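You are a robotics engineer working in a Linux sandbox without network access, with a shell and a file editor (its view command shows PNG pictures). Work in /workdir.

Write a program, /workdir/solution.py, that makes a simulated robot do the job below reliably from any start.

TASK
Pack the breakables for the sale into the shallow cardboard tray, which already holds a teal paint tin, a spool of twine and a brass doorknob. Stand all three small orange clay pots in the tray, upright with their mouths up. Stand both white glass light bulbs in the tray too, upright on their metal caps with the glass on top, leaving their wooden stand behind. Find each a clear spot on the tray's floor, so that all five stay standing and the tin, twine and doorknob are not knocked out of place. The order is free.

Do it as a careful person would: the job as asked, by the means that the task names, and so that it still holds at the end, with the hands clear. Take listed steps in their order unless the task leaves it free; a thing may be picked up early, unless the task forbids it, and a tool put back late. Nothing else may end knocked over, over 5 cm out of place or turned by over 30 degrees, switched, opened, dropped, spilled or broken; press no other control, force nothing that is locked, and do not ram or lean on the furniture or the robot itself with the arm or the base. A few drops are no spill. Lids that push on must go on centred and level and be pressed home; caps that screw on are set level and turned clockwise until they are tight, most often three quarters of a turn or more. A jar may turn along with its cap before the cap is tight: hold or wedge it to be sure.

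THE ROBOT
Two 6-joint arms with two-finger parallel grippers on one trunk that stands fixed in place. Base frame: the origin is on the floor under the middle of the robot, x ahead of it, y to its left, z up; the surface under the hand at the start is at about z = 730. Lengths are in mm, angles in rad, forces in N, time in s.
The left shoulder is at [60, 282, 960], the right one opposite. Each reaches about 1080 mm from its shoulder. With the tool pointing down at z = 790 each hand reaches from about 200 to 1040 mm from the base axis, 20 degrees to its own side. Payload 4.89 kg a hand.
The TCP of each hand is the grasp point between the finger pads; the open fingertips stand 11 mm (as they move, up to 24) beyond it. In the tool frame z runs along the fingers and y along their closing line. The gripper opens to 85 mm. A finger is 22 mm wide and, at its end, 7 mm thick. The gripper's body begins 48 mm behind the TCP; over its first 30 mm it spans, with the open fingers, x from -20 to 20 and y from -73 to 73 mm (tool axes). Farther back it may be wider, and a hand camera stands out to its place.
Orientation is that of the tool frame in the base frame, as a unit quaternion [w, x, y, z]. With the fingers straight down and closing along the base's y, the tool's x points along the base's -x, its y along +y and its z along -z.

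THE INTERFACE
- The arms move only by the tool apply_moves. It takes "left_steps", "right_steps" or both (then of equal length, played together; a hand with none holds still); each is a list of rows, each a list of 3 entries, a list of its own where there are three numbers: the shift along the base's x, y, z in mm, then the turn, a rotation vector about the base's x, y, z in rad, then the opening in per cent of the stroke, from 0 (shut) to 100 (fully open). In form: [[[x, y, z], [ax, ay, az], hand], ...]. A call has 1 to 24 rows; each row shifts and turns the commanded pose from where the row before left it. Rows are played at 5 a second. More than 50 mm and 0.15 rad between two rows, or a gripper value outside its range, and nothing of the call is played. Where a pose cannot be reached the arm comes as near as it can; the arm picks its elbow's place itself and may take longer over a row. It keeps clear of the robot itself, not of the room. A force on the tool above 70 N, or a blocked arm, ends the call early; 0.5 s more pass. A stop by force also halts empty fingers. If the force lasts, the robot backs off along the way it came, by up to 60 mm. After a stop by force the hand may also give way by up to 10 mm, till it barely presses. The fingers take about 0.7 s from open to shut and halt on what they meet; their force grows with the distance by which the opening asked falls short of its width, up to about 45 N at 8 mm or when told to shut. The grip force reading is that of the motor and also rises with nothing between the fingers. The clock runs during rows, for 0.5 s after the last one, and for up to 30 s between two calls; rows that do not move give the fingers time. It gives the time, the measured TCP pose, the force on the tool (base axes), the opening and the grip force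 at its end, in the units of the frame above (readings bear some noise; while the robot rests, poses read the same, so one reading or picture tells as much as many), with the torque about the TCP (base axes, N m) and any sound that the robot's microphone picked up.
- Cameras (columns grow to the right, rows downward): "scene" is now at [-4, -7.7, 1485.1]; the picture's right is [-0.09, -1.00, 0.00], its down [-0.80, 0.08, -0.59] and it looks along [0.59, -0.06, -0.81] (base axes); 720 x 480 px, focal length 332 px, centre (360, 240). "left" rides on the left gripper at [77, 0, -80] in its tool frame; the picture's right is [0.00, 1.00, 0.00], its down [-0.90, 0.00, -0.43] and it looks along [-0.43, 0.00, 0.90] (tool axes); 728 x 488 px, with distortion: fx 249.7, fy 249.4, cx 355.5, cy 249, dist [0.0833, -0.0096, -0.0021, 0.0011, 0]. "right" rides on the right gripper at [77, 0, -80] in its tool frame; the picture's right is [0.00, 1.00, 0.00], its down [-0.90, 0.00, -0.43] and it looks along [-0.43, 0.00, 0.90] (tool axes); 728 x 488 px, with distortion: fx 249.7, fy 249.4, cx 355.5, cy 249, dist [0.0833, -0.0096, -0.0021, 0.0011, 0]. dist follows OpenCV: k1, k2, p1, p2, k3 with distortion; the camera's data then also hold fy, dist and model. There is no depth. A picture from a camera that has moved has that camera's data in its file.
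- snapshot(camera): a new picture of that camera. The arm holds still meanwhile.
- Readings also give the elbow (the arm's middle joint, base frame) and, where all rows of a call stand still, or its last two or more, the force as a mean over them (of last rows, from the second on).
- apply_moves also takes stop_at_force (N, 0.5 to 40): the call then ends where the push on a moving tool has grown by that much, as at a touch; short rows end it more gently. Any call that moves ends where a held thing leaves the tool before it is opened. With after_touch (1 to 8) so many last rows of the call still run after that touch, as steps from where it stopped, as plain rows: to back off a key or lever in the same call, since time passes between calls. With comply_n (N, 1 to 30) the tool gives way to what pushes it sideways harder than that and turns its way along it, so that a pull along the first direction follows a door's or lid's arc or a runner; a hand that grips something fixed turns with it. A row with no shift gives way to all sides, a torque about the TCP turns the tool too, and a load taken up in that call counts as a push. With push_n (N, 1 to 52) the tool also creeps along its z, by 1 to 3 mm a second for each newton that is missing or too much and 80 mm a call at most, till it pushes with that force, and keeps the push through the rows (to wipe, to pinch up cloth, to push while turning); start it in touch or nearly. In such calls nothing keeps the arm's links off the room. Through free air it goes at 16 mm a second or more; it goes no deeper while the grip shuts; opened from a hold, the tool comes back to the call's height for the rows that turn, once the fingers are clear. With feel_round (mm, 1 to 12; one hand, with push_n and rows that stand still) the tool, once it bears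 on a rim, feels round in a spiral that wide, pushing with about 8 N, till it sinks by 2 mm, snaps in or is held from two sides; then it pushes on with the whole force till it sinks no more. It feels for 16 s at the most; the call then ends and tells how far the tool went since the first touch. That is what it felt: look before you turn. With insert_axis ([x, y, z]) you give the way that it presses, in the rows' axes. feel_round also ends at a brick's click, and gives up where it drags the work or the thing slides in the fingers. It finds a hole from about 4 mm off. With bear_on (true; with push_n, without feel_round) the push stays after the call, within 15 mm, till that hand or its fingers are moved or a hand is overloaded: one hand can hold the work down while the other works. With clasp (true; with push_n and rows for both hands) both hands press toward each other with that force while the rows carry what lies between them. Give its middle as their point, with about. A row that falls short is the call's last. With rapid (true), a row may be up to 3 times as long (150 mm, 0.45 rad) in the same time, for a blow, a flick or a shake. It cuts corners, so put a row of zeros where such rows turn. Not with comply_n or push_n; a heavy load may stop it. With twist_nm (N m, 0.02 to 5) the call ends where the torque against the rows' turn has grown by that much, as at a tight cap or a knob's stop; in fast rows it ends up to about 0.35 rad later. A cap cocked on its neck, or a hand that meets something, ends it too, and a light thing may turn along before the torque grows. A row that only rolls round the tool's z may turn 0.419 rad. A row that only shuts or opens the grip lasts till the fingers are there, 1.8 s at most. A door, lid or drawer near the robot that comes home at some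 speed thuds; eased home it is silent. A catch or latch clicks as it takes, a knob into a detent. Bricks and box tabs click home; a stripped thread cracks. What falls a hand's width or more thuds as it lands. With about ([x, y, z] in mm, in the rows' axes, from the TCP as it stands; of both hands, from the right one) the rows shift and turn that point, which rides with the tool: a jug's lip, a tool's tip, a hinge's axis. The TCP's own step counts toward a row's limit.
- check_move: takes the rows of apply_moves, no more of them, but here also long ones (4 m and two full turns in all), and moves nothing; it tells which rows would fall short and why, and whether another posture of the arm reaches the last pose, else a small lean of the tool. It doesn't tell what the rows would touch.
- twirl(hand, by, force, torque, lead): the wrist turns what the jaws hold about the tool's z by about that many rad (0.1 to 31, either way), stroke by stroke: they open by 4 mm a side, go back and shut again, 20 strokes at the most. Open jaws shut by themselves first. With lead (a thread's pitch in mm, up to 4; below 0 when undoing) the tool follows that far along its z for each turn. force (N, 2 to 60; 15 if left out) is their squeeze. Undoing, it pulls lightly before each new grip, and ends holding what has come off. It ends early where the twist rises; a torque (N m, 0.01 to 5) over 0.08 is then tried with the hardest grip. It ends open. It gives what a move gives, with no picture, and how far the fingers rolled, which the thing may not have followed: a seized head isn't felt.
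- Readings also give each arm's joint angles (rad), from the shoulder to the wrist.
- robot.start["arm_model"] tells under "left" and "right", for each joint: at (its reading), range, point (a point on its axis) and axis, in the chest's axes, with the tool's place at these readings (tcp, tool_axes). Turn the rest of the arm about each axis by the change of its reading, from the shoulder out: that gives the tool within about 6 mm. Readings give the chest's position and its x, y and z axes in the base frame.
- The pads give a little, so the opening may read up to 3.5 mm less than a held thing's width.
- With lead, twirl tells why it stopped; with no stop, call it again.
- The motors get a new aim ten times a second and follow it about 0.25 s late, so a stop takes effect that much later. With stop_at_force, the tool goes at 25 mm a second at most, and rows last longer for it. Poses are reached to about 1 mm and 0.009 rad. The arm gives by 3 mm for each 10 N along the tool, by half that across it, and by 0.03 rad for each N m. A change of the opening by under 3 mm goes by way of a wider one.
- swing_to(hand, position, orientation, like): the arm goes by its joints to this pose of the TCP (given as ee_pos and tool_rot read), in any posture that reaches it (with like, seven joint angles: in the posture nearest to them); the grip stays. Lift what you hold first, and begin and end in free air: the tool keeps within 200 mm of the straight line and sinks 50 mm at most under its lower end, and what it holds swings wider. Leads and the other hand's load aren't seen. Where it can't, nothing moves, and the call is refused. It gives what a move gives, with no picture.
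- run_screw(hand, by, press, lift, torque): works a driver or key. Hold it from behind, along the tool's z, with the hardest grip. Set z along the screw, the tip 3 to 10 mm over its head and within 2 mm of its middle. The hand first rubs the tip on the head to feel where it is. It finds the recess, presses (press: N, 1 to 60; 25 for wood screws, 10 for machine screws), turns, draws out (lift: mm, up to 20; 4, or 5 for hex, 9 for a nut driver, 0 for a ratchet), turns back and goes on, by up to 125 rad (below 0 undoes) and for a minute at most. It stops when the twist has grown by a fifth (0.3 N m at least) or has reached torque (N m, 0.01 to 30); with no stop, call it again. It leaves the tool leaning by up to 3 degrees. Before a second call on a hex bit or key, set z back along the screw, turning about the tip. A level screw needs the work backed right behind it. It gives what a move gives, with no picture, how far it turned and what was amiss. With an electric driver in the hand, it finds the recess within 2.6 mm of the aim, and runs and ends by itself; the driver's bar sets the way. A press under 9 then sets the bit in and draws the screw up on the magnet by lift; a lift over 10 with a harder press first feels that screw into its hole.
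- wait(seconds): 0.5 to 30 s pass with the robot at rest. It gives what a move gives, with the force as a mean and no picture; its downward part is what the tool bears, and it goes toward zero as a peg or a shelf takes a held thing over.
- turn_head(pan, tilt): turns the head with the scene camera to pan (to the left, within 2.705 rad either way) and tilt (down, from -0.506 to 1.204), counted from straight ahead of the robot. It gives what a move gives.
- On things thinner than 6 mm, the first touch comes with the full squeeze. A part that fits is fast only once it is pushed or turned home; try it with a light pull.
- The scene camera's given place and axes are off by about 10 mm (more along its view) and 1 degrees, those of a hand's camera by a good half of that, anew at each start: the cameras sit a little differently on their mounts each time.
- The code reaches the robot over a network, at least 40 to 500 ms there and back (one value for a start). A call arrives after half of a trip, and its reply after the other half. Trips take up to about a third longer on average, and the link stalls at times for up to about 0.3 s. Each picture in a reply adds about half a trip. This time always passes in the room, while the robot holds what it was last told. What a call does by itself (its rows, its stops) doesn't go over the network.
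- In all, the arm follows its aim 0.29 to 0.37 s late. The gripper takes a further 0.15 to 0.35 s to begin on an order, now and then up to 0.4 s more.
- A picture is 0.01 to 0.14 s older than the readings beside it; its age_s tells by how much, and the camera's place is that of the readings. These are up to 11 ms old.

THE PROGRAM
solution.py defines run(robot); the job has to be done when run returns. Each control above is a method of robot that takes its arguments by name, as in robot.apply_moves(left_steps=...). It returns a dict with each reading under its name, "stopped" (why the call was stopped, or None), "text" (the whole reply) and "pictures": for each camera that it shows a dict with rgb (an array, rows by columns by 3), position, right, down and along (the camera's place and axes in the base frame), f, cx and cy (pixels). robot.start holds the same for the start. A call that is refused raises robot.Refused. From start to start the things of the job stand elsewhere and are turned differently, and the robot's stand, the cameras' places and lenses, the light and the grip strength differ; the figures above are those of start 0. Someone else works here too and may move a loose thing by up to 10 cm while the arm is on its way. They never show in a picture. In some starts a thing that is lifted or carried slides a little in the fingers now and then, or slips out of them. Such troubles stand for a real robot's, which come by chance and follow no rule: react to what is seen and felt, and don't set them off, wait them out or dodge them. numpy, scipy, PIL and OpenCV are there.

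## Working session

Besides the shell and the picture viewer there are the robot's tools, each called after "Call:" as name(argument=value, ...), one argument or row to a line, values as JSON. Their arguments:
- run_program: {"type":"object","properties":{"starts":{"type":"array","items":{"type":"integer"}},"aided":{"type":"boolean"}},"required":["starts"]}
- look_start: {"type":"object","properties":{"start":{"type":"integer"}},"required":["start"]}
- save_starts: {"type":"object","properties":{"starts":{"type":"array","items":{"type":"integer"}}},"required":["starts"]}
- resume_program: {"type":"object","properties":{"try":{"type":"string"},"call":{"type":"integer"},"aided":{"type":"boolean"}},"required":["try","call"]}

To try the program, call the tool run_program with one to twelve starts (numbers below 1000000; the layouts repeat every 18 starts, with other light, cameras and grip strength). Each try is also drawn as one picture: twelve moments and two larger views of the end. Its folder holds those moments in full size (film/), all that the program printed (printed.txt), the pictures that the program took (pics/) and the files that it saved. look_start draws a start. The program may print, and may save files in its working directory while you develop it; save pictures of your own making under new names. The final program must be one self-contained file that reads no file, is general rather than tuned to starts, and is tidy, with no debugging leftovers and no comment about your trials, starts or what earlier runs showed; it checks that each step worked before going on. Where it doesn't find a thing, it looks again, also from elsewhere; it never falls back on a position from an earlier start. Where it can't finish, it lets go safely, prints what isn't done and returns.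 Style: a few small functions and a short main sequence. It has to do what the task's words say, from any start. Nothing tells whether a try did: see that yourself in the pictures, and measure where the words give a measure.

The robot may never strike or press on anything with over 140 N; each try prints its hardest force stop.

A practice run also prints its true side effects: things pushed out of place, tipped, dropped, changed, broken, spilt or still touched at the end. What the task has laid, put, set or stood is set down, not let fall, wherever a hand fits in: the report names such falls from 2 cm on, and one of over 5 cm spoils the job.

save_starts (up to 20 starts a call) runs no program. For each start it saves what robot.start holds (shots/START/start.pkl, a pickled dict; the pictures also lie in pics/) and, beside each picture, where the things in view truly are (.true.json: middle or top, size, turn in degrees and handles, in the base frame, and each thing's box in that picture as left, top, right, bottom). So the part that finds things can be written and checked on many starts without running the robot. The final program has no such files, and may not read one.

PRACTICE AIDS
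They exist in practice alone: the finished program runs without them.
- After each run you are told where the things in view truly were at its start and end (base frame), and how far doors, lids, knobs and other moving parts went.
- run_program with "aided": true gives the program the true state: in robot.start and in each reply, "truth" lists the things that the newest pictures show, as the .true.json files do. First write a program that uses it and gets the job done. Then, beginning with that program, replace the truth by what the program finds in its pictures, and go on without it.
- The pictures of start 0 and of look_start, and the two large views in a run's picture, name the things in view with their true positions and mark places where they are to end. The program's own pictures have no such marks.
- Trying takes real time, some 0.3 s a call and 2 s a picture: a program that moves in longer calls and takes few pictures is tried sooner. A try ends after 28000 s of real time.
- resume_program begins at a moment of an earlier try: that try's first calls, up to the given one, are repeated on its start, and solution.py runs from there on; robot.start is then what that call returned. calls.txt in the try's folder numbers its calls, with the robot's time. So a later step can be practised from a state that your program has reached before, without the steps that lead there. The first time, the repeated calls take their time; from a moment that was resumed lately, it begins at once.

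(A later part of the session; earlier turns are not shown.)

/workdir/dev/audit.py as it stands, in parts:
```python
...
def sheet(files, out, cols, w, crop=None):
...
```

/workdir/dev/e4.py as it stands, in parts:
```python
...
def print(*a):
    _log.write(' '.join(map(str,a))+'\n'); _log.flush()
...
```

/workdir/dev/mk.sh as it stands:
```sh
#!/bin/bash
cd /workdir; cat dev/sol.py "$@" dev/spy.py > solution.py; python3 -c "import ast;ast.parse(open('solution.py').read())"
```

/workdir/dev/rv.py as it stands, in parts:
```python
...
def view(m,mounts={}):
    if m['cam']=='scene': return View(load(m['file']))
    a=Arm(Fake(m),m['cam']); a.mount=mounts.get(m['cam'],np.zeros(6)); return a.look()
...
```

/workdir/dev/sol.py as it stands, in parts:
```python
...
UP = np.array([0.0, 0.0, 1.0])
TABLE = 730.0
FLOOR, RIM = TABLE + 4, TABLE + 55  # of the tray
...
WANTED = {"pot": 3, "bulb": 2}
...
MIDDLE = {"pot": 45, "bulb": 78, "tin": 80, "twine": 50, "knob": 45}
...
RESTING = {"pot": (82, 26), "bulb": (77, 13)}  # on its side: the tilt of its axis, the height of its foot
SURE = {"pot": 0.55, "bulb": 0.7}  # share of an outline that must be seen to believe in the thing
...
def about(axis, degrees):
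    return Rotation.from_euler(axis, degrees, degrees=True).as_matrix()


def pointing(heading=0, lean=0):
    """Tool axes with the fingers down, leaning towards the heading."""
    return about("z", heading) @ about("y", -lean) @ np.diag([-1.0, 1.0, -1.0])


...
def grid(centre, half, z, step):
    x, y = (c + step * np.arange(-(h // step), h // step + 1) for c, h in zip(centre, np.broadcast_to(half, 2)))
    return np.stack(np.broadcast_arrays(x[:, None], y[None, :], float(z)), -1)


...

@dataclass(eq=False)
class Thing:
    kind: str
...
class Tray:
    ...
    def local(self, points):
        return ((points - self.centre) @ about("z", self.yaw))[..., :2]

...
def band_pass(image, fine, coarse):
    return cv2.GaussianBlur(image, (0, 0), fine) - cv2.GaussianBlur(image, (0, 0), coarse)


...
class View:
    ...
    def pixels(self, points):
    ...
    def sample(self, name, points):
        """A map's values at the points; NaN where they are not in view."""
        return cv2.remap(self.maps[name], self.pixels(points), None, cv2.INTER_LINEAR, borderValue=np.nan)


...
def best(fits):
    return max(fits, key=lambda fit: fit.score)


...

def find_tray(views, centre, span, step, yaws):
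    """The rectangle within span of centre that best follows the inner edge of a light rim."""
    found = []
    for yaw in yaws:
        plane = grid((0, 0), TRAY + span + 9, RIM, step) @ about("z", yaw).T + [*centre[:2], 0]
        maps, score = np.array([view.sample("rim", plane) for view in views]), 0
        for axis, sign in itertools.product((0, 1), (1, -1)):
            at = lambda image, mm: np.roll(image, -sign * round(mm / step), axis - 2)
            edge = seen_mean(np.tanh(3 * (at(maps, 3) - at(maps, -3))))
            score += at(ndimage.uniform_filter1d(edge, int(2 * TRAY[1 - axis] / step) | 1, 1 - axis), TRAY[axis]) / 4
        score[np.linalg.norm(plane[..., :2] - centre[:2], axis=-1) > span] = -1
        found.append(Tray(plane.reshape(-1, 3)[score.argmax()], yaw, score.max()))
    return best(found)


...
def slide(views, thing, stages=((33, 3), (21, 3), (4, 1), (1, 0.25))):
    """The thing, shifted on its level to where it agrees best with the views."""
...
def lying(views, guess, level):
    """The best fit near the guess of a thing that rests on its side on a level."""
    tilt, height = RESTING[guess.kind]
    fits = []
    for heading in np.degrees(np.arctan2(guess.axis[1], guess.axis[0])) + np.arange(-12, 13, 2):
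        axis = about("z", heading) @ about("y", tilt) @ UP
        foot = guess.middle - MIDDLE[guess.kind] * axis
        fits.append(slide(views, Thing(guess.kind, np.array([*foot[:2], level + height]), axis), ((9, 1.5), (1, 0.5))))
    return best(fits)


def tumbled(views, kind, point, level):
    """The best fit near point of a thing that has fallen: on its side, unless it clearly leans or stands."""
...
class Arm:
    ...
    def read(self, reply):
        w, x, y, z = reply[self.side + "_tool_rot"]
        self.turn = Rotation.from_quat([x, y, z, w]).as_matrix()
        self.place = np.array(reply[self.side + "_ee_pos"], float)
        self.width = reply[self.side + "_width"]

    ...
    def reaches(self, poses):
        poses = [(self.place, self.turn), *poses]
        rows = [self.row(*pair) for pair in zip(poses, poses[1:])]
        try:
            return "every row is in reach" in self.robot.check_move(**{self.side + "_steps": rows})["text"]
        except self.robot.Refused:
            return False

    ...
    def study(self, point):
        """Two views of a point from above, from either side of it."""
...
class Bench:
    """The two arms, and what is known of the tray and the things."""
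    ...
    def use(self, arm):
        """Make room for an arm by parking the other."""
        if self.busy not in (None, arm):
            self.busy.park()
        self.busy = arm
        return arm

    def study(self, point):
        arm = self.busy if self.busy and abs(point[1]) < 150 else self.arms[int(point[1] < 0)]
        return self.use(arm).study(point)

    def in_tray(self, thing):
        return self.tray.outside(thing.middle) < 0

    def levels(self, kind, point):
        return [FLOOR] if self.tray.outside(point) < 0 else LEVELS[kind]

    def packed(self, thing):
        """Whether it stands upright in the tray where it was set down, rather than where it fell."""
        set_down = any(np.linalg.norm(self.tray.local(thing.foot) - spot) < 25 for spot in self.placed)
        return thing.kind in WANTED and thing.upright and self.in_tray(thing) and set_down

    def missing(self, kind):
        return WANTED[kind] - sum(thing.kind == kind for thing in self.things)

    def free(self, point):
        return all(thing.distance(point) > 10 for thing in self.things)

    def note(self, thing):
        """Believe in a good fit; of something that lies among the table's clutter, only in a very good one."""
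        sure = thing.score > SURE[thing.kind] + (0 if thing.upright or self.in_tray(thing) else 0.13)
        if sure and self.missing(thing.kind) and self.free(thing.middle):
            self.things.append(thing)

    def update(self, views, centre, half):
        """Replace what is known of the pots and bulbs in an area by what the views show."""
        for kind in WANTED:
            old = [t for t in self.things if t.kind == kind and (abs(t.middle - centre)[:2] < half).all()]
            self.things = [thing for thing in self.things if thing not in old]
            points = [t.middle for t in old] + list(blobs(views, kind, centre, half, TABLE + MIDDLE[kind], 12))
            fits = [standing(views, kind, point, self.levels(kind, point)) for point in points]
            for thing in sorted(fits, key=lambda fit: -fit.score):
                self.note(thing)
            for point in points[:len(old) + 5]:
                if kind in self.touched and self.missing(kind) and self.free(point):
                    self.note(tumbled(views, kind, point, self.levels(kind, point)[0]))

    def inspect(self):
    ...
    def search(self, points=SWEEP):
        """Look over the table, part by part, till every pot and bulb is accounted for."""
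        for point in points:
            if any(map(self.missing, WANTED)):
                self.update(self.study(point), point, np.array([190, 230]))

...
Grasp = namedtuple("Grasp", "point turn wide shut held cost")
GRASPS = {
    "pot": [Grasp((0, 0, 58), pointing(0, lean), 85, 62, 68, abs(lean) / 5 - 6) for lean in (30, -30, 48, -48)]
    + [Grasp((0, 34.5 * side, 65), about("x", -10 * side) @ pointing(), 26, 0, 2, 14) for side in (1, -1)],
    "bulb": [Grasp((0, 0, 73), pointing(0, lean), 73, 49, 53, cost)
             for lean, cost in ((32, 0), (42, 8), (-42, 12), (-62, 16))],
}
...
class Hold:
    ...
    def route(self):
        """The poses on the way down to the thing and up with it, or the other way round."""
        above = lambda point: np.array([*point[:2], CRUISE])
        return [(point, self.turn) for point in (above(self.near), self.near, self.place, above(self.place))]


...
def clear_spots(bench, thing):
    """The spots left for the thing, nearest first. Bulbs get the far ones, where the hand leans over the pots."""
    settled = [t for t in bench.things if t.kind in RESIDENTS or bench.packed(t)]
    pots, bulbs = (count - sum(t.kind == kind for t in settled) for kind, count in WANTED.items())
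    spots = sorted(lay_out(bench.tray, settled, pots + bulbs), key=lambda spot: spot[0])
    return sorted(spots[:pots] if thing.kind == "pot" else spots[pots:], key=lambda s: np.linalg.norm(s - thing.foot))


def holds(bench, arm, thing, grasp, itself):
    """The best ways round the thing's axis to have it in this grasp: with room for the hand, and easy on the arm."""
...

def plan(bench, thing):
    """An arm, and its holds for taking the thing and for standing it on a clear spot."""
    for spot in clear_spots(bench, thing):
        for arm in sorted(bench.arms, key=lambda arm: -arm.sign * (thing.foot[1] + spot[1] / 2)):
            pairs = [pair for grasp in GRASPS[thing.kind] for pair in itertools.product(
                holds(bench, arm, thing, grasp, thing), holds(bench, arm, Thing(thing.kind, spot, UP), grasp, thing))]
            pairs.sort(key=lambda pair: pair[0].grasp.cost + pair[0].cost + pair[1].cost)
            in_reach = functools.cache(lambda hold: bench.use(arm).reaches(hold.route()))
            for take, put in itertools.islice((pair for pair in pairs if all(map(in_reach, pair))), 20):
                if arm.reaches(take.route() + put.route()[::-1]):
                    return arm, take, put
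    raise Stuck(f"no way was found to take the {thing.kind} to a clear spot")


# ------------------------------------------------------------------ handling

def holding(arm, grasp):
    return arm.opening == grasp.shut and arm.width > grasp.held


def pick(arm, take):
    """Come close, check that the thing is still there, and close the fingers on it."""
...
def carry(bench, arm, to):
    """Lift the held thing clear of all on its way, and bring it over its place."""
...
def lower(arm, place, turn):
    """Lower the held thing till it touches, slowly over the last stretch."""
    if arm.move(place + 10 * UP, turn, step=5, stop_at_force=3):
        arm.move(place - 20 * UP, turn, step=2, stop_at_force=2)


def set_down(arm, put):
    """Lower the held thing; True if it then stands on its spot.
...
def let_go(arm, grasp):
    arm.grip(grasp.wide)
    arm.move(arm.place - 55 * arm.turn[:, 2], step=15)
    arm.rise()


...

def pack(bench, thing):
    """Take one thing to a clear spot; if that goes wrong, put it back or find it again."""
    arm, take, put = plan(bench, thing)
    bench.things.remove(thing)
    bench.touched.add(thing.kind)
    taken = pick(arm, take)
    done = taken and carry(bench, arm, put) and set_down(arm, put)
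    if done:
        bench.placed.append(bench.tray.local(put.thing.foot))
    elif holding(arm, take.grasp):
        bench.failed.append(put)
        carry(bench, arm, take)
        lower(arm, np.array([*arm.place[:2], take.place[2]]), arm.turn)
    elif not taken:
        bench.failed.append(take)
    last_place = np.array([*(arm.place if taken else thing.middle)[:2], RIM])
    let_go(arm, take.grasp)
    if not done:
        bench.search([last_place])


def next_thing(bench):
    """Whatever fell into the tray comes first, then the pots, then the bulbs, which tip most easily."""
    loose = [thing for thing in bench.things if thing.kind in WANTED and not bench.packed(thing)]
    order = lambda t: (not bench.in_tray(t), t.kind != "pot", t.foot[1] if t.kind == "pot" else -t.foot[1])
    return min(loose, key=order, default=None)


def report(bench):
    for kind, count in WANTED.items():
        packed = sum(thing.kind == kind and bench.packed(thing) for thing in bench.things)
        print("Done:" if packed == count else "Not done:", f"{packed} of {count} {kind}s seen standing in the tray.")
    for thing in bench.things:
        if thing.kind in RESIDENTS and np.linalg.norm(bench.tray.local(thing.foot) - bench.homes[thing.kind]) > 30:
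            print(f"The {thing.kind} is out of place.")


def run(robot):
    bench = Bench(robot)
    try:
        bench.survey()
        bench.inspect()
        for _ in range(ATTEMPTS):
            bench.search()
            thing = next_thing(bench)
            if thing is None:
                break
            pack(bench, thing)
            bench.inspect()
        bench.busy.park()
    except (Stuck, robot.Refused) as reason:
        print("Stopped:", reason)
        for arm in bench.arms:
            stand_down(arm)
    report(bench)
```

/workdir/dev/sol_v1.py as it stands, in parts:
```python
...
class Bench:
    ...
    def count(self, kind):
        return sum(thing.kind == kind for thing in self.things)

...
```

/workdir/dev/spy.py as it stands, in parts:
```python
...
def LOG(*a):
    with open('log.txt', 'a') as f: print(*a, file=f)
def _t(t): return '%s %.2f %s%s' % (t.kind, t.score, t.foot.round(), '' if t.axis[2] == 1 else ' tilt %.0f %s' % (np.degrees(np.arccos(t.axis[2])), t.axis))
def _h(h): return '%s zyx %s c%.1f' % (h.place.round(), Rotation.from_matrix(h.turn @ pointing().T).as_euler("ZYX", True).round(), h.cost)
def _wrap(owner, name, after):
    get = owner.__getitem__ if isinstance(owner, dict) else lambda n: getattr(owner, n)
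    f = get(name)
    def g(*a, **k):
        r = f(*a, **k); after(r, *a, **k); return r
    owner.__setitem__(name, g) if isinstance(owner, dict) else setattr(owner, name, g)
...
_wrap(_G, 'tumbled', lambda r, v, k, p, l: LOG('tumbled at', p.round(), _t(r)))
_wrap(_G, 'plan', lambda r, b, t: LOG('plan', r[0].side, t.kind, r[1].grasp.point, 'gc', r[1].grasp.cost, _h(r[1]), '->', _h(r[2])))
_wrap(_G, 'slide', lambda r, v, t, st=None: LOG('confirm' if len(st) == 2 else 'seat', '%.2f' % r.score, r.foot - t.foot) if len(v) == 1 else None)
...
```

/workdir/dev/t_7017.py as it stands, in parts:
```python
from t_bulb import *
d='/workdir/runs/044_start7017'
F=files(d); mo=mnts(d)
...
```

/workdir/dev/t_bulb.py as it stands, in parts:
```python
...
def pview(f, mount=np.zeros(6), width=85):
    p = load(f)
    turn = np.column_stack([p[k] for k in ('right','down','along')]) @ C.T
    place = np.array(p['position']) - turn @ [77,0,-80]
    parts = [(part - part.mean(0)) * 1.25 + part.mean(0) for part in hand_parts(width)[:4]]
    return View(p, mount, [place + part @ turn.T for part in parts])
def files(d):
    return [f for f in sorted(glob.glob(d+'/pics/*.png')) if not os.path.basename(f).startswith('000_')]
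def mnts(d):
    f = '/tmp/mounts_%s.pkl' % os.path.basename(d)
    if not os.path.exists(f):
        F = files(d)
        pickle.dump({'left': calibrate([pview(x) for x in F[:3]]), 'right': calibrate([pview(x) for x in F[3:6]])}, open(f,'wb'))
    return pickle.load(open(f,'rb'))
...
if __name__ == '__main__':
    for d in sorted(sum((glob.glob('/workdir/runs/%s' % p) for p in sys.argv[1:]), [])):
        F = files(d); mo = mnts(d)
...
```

```bash
cd /workdir && python - <<'E'
s=open('dev/sol.py').read()
def sub(a,b):
    global s
    assert s.count(a)==1,(s.count(a),a)
    s=s.replace(a,b)

sub('''@dataclass
class Tray:''','''def on_side(kind, point, heading, level):
    """A thing that rests on its side on a level, with its middle over the point."""
    tilt, height = RESTING[kind]
    axis = about("z", heading) @ about("y", tilt) @ UP
    return Thing(kind, np.array([*(point - MIDDLE[kind] * axis)[:2], level + height]), axis)


@dataclass
class Tray:''')

sub('''    tilt, height = RESTING[guess.kind]
    fits = []
    for heading in np.degrees(np.arctan2(guess.axis[1], guess.axis[0])) + np.arange(-12, 13, 2):
        axis = about("z", heading) @ about("y", tilt) @ UP
        foot = guess.middle - MIDDLE[guess.kind] * axis
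        fits.append(slide(views, Thing(guess.kind, np.array([*foot[:2], level + height]), axis), ((9, 1.5), (1, 0.5))))
    return best(fits)
''','''    headings = np.degrees(np.arctan2(guess.axis[1], guess.axis[0])) + np.arange(-12, 13, 2)
    things = [on_side(guess.kind, guess.middle, heading, level) for heading in headings]
    return best(slide(views, thing, ((9, 1.5), (1, 0.5))) for thing in things)
''')

sub('''def find_tray(views''','''def bare_table(views, centre):
    """The middle and the radius of the widest round patch where two views agree on the table's grain."""
    plane = grid(centre[:2], 220, TABLE, 2)
    one, other = (band_pass(np.nan_to_num(view.sample("light", plane)), 1.5, 5) for view in views)
    both, first, second = (cv2.GaussianBlur(image, (0, 0), 6) for image in (one * other, one**2, other**2))
    depth = 2 * ndimage.distance_transform_edt(np.pad(both > 0.25 * (first + second) + 1e-5, 1))[1:-1, 1:-1]
    return plane.reshape(-1, 3)[depth.argmax()], depth.max()


def find_tray(views''')

sub('''    def note(self, thing):
        """Believe in a good fit; of something that lies among the table's clutter, only in a very good one."""
        sure = thing.score > SURE[thing.kind] + (0 if thing.upright or self.in_tray(thing) else 0.13)
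''','''    def note(self, thing, known=False):
        """Believe in a good fit; of something new that lies among the table's clutter, only in a very good one."""
        sure = thing.score > SURE[thing.kind] + (0 if known or thing.upright or self.in_tray(thing) else 0.13)
''')
sub('''            for point in points[:len(old) + 5]:
                if kind in self.touched and self.missing(kind) and self.free(point):
                    self.note(tumbled(views, kind, point, self.levels(kind, point)[0]))
''','''            for index, point in enumerate(points[:len(old) + 5]):
                if kind in self.touched and self.missing(kind) and self.free(point):
                    self.note(tumbled(views, kind, point, self.levels(kind, point)[0]), known=index < len(old))
''')

sub('''26, 0, 2, 14) for side in (1, -1)],
''','''26, 0, 2, 14) for side in (1, -1)]
    + [Grasp((0, 0, 38), pointing(0, lean), 85, 52, 58, abs(lean) / 5) for lean in (82, -82, 130, -130)],
''')

sub('''    """The spots left for the thing, nearest first. Bulbs get the far ones, where the hand leans over the pots."""''',
    '''    """The thing on each spot left for it, nearest first. Bulbs get the far ones, where the hand leans over the pots."""''')
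sub('''    return sorted(spots[:pots] if thing.kind == "pot" else spots[pots:], key=lambda s: np.linalg.norm(s - thing.foot))
''','''    spots = sorted(spots[:pots] if thing.kind == "pot" else spots[pots:], key=lambda s: np.linalg.norm(s - thing.foot))
    return [Thing(thing.kind, spot, UP) for spot in spots]


def stopovers(bench, thing):
    """The thing standing, or else lying, on a bare part of the table to either side of the tray."""
    side = np.array([0, np.copysign(380, thing.foot[1] - bench.tray.centre[1]), 0])
    for point in (bench.tray.centre + side, bench.tray.centre - side):
        place, radius = bare_table(bench.study(point), point)
        if radius > 70:
            yield Thing(thing.kind, place, UP)
            yield from (on_side(thing.kind, place, heading, TABLE) for heading in range(0, 360, 45))
''')

a=s.index('def plan(bench, thing):'); b=s.index('# ------------------------------------------------------------------ handling')
s=s[:a]+'''def transfer(bench, thing, start, goals):
    """An arm, and its holds for taking the thing from start to the first goal that allows it; or None."""
    for goal in goals:
        for arm in sorted(bench.arms, key=lambda arm: -arm.sign * (start.foot[1] + goal.foot[1] / 2)):
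            pairs = [pair for grasp in GRASPS[thing.kind] for pair in itertools.product(
                holds(bench, arm, start, grasp, thing), holds(bench, arm, goal, grasp, thing))]
            pairs.sort(key=lambda pair: pair[0].grasp.cost + pair[0].cost + pair[1].cost)
            in_reach = functools.cache(lambda hold: bench.use(arm).reaches(hold.route()))
            for take, put in itertools.islice((pair for pair in pairs if all(map(in_reach, pair))), 20):
                if arm.reaches(take.route() + put.route()[::-1]):
                    return arm, take, put
    return None


def plan(bench, thing):
    """A transfer to a clear spot, or else to a stopover where the thing can be taken in a better grasp."""
    spots = clear_spots(bench, thing)
    helpful = (stopover for stopover in stopovers(bench, thing) if transfer(bench, thing, stopover, spots))
    return transfer(bench, thing, thing, spots) or transfer(bench, thing, thing, helpful)


def next_transfer(bench):
    """Whatever fell into the tray comes first, then the pots, then the bulbs, which tip most easily."""
    loose = [thing for thing in bench.things if thing.kind in WANTED and not bench.packed(thing)]
    loose.sort(key=lambda t: (not bench.in_tray(t), t.kind != "pot", t.foot[1] if t.kind == "pot" else -t.foot[1]))
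    return next(filter(None, (plan(bench, thing) for thing in loose)), None)


'''+s[b:]

a=s.index('def pack(bench, thing):'); b=s.index('def report(bench):')
s=s[:a]+'''def pack(bench, arm, take, put):
    """Take one thing to its place; if that goes wrong, put it back. Unless it is packed then, find it again."""
    bench.things.remove(take.thing)
    bench.touched.add(take.thing.kind)
    taken = pick(arm, take)
    done = taken and carry(bench, arm, put) and set_down(arm, put)
    if not taken:
        bench.failed.append(take)
    elif not done and holding(arm, take.grasp):
        bench.failed.append(put)
        carry(bench, arm, take)
        lower(arm, np.array([*arm.place[:2], take.place[2]]), arm.turn)
    last_place = np.array([*(arm.place if taken else take.thing.middle)[:2], RIM])
    let_go(arm, take.grasp)
    if done and bench.in_tray(put.thing):
        bench.placed.append(bench.tray.local(put.thing.foot))
    else:
        bench.search([last_place])


'''+s[b:]
sub('''            thing = next_thing(bench)
            if thing is None:
                break
            pack(bench, thing)
''','''            step = next_transfer(bench)
            if step is None:
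                break
            pack(bench, *step)
''')
open('dev/sol.py','w').write(s)
E
awk 'length>120' dev/sol.py; wc -l dev/sol.py
cat > dev/t_bare.py <<'E'
from t_bulb import *
ims=[]
def one(d,i):
    F=files(d); mo=mnts(d); side='left' if 'left' in F[i] else 'right'
    V=[pview(f,mo[side]) for f in F[i:i+2]]
    mid=(V[0].eye+V[1].eye)/2; ax=V[0].axes[:,2]
    c=np.array([mid[0],mid[1],RIM])
    p,r=bare_table(V,c)
    im=np.array(V[0].picture['rgb'])
    plane = grid(c[:2], 220, TABLE, 2)
    a,b=(band_pass(np.nan_to_num(view.sample("light", plane)), 1.5, 5) for view in V)
    both, first, second = (cv2.GaussianBlur(image, (0, 0), 6) for image in (a*b, a**2, b**2))
    ok=both > 0.25 * (first + second) + 1e-5
    for q in V[0].pixels(plane[::4,::4][ok[::4,::4]]): cv2.circle(im,tuple(np.round(q).astype(int)),1,(0,0,255),-1)
    t=np.linspace(0,6.28,80); ring=p+r*np.column_stack([np.cos(t),np.sin(t),0*t])
    for q in V[0].pixels(ring): cv2.circle(im,tuple(np.round(q).astype(int)),2,(0,255,0),-1)
    print(d[-14:],os.path.basename(F[i]),c.round(),p.round(),round(r)); ims.append(np.ascontiguousarray(im[::-1,::-1]))
def idx(d,n): return [os.path.basename(f)[:3] for f in files(d)].index(n)
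for d,n in [('044_start7017','058'),('044_start7017','131'),('044_start7017','108'),('043_start7000','142'),('043_start7000','112'),('043_start7004','095'),('043_start7006','057'),('044_start7017','065'),('044_start7017','124')]:
    d='/workdir/runs/'+d; one(d,idx(d,n))
sheet(ims,3,scale=0.7)
E
cd dev && python t_bare.py
```

```text
785 dev/sol.py
/044_start7017 058_right.png [ 432. -349.  785.] [ 480. -443.  730.] 117
/044_start7017 131_right.png [ 405. -341.  785.] [ 473. -433.  730.] 106
/044_start7017 108_left.png [402. 351. 785.] [540. 351. 730.] 82
/043_start7000 142_left.png [664. 547. 785.] [554. 427. 730.] 102
/043_start7000 112_left.png [600. 491. 785.] [568. 393. 730.] 124
/043_start7004 095_left.png [456. 247. 785.] [594. 235. 730.] 84
/043_start7006 057_right.png [ 425. -475.  785.] [ 505. -613.  730.] 84
/044_start7017 065_right.png [529. -41. 785.] [503.   9. 730.] 126
/044_start7017 124_right.png [ 652. -344.  785.] [ 544. -452.  730.] 114
```

View /workdir/v.png

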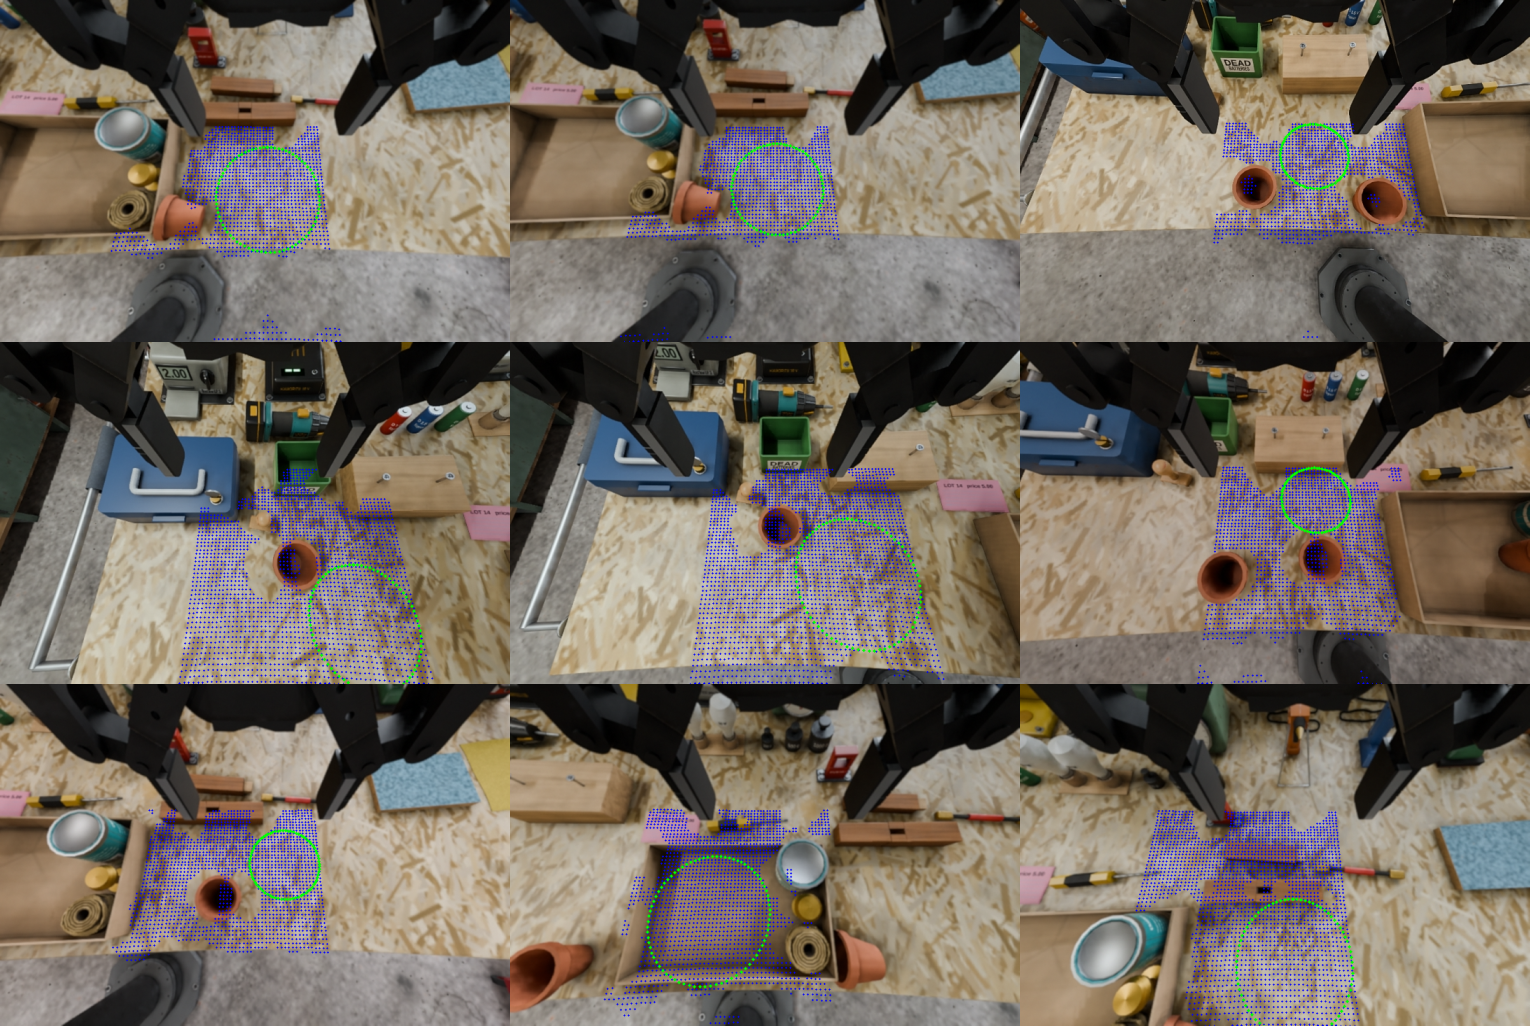

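```bash
cd /workdir && python - <<'E'
s=open('dev/sol.py').read()
a=s.index('def bare_table'); b=s.index('def find_tray(views')
s=s[:a]+'''def bare_table(views, centre):
    """The middle and the radius of the widest round patch where two views, side by side, agree on the table's grain."""
    plane = grid(centre[:2], 220, TABLE, 2)
    images = [np.nan_to_num(view.sample("light", plane)) for view in views]
    one, other = (ndimage.gaussian_filter(image, 1.5, order=(0, 1)) for image in images)
    alike = cv2.GaussianBlur(3 * one * other - one**2 - other**2, (0, 0), 5) > 1e-6
    depth = 2 * ndimage.distance_transform_edt(np.pad(alike, 1))[1:-1, 1:-1]
    return plane.reshape(-1, 3)[depth.argmax()], depth.max()


'''+s[b:]
open('dev/sol.py','w').write(s)
t=open('dev/t_bare.py').read()
a=t.index('    a,b=(band'); b=t.index('    for q in V[0].pixels(plane')
t=t[:a]+'''    a,b=(ndimage.gaussian_filter(np.nan_to_num(view.sample("light", plane)), 1.5, order=(0,1)) for view in V)
    ok=cv2.GaussianBlur(3*a*b-a**2-b**2,(0,0),5)>1e-6
'''+t[b:]
open('dev/t_bare.py','w').write(t)
E
cd dev && python t_bare.py
```

```text
/044_start7017 058_right.png [ 432. -349.  785.] [ 480. -445.  730.] 115
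/044_start7017 131_right.png [ 405. -341.  785.] [ 463. -463.  730.] 99
/044_start7017 108_left.png [402. 351. 785.] [540. 339. 730.] 77
/043_start7000 142_left.png [664. 547. 785.] [558. 427. 730.] 101
/043_start7000 112_left.png [600. 491. 785.] [564. 395. 730.] 124
/043_start7004 095_left.png [456. 247. 785.] [594. 231. 730.] 79
/043_start7006 057_right.png [ 425. -475.  785.] [ 503. -613.  730.] 84
/044_start7017 065_right.png [529. -41. 785.] [471. -53. 730.] 60
/044_start7017 124_right.png [ 652. -344.  785.] [ 542. -454.  730.] 111
```

View /workdir/v.png

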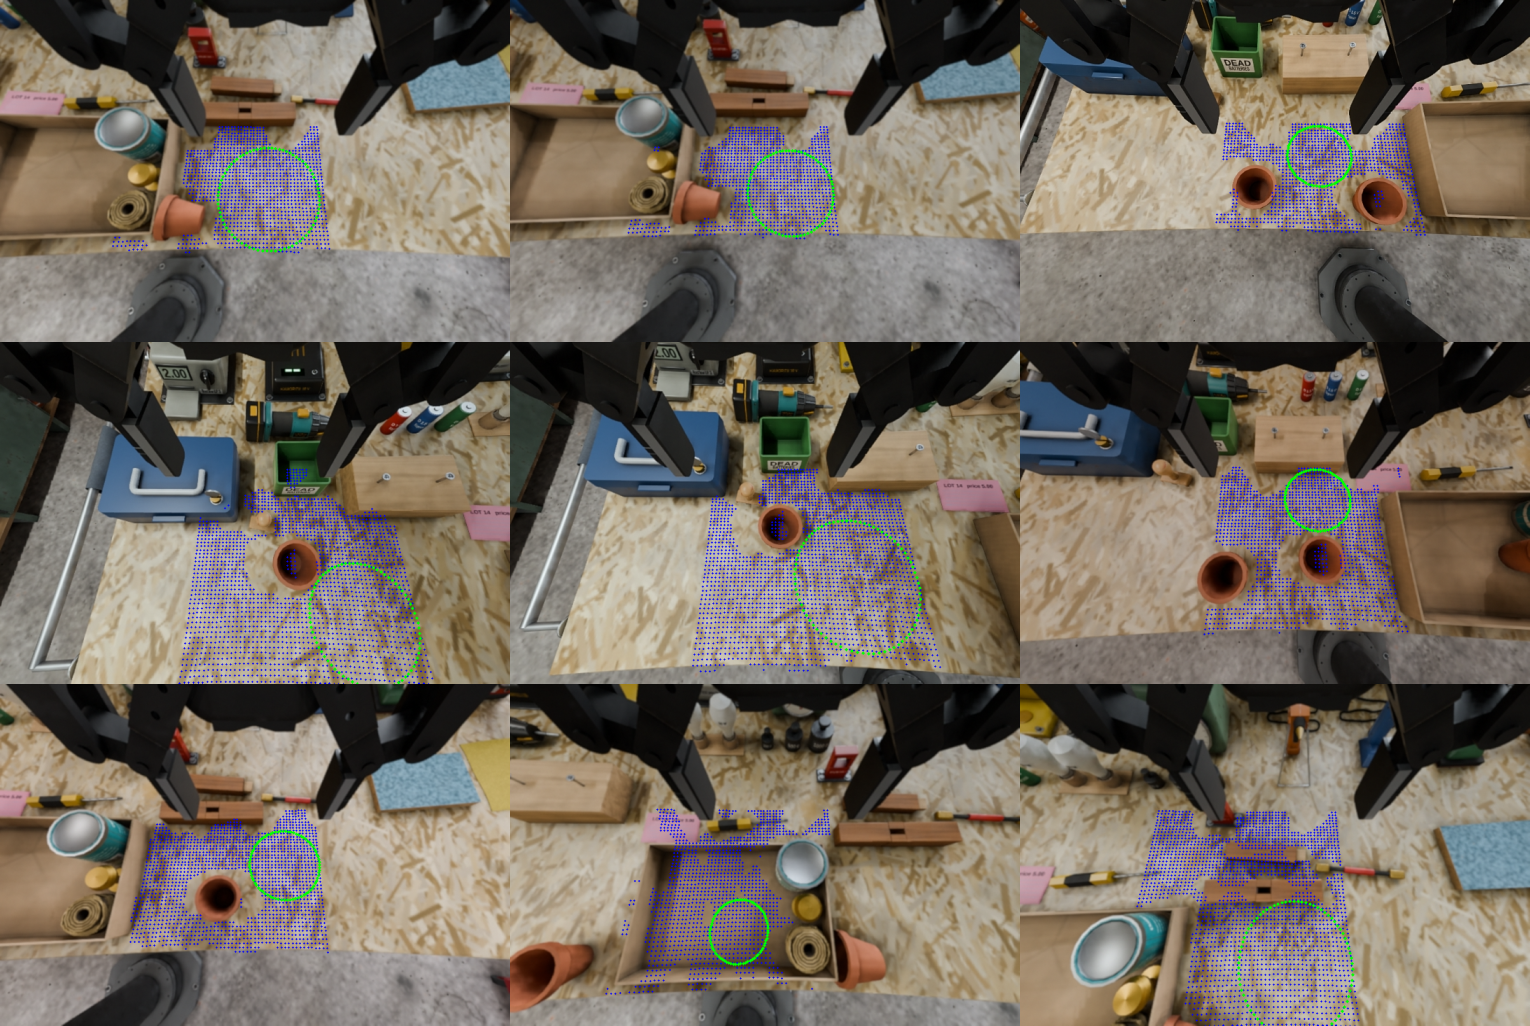

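```bash
cd /workdir && python - <<'E'
s=open('dev/spy.py').read()
s=s.replace("""_wrap(_G, 'plan', lambda r, b, t: LOG('plan', r[0].side, t.kind, r[1].grasp.point, 'gc', r[1].grasp.cost, _h(r[1]), '->', _h(r[2])))""",
"""_wrap(_G, 'plan', lambda r, b, t: LOG('plan', r[0].side, t.kind, r[1].grasp.point, 'gc', r[1].grasp.cost, _h(r[1]), '->', _h(r[2]), _t(r[2].thing)) if r else LOG('no plan', _t(t)))
_wrap(_G, 'bare_table', lambda r, v, c: LOG('bare', r))""")
open('dev/spy.py','w').write(s)
open('dev/x_touched.py','w').write('''

_init = Bench.__init__
def _touched_init(self, robot):
    _init(self, robot); self.touched.add("pot")
Bench.__init__ = _touched_init
''')
E
dev/mk.sh dev/x_touched.py
```

```text
(no output)
```

Call:
resume_program(
  try="044_start7017",
  call=46,
  aided=true,
)

```text
start 7017: the program ran to its end; ended at 440 s after 197 calls; force stops 0; side effects: none; picture: runs/045_start7017/film.png
truly, at the start (base frame, mm): clay pot middle [428.0, -357.0, 765.0], turned -6.0 degrees; cob tray top [525.0, -50.0, 734.0], turned -90.0 degrees; clay pot middle [429.0, 245.0, 765.0], turned -133.0 degrees; clay pot middle [452.0, 482.0, 765.0], turned -137.0 degrees; light bulb middle [950.0, 70.0, 788.0], turned -90.0 degrees; light bulb middle [950.0, -10.0, 788.0], turned -90.0 degrees; enamel tin middle [593.0, -175.0, 783.0], turned 180.0 degrees; twine spool middle [450.0, -185.0, 764.0], turned 180.0 degrees; brass doorknob middle [517.0, -190.0, 764.0], turned 180.0 degrees; right screw middle [770.0, 275.0, 806.0], slid to 0.0 (shut 0.0, open 24.0); sale ticket middle [700.0, 120.0, 731.0], turned -92.0 degrees; screw block middle [770.0, 330.0, 760.0], turned -90.0 degrees; long screwdriver middle [709.0, -61.0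, 742.0], turned -85.0 degrees; cob tray middle [525.0, -50.0, 757.0], turned -90.0 degrees; chair leg middle [675.0, -390.0, 750.0], turned -90.0 degrees; chair rail middle [760.0, -391.0, 742.0], turned 176.0 degrees
truly, at the end (base frame, mm): clay pot middle [518.0, -112.0, 769.0], turned -87.0 degrees; cob tray top [525.0, -50.0, 734.0], turned -90.0 degrees; clay pot middle [492.0, 72.0, 769.0], turned -173.0 degrees; clay pot middle [465.0, -20.0, 769.0], turned 69.0 degrees; light bulb middle [589.0, 54.0, 784.0], turned -80.0 degrees; light bulb middle [583.0, -38.0, 784.0], turned -80.0 degrees; enamel tin middle [593.0, -175.0, 783.0], turned 180.0 degrees; twine spool middle [450.0, -185.0, 764.0], turned 180.0 degrees; brass doorknob middle [517.0, -190.0, 764.0], turned 180.0 degrees; chair leg middle [675.0, -390.0, 750.0], turned -90.0 degrees; sold stamp middle [690.0, 620.0, 769.0], turned -100.0 degrees; left screw middle [770.0, 385.0, 806.0], slid to 0.0 (shut 0.0, open 24.0); cash box key middle [724.0, 710.0, 838.0], turned 180.0 degrees; earth strap middle [720.0, -600.0, 737.0], turned -95.0 degrees; cash box lock middle [724.0, 710.0, 820.0], turned to 0.0 degrees (shut 0.0, open 90.0); chair rail middle [760.0, -391.0, 742.0], turned 176.0 degrees
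truly, parts that move: right screw slides from 0 (shut) to 24 (open) mm: 0 at the start, 0 to 0 on the way, 0 at the end; cash box lock turns from 0 (shut) to 90 (open) degrees: 0 at the start, 0 to 0 on the way, 0 at the end; spring scale pan slides from 0 (shut) to 24 (open) mm: 0.1 at the start, 0.1 to 0.1 on the way, 0.1 at the end; left screw slides from 0 (shut) to 24 (open) mm: 0 at the start, 0 to 0 on the way, 0 at the end; cell tester probe slides from 0 (shut) to 22 (open) mm: -0 at the start, -0 to -0 on the way, -0 at the end; bulb tester test key slides from 0 (shut) to 4 (open) mm: -0 at the start, -0 to -0 on the way, -0 at the end
Done: 3 of 3 pots seen standing in the tray.
Done: 2 of 2 bulbs seen standing in the tray.
cpu 33
```

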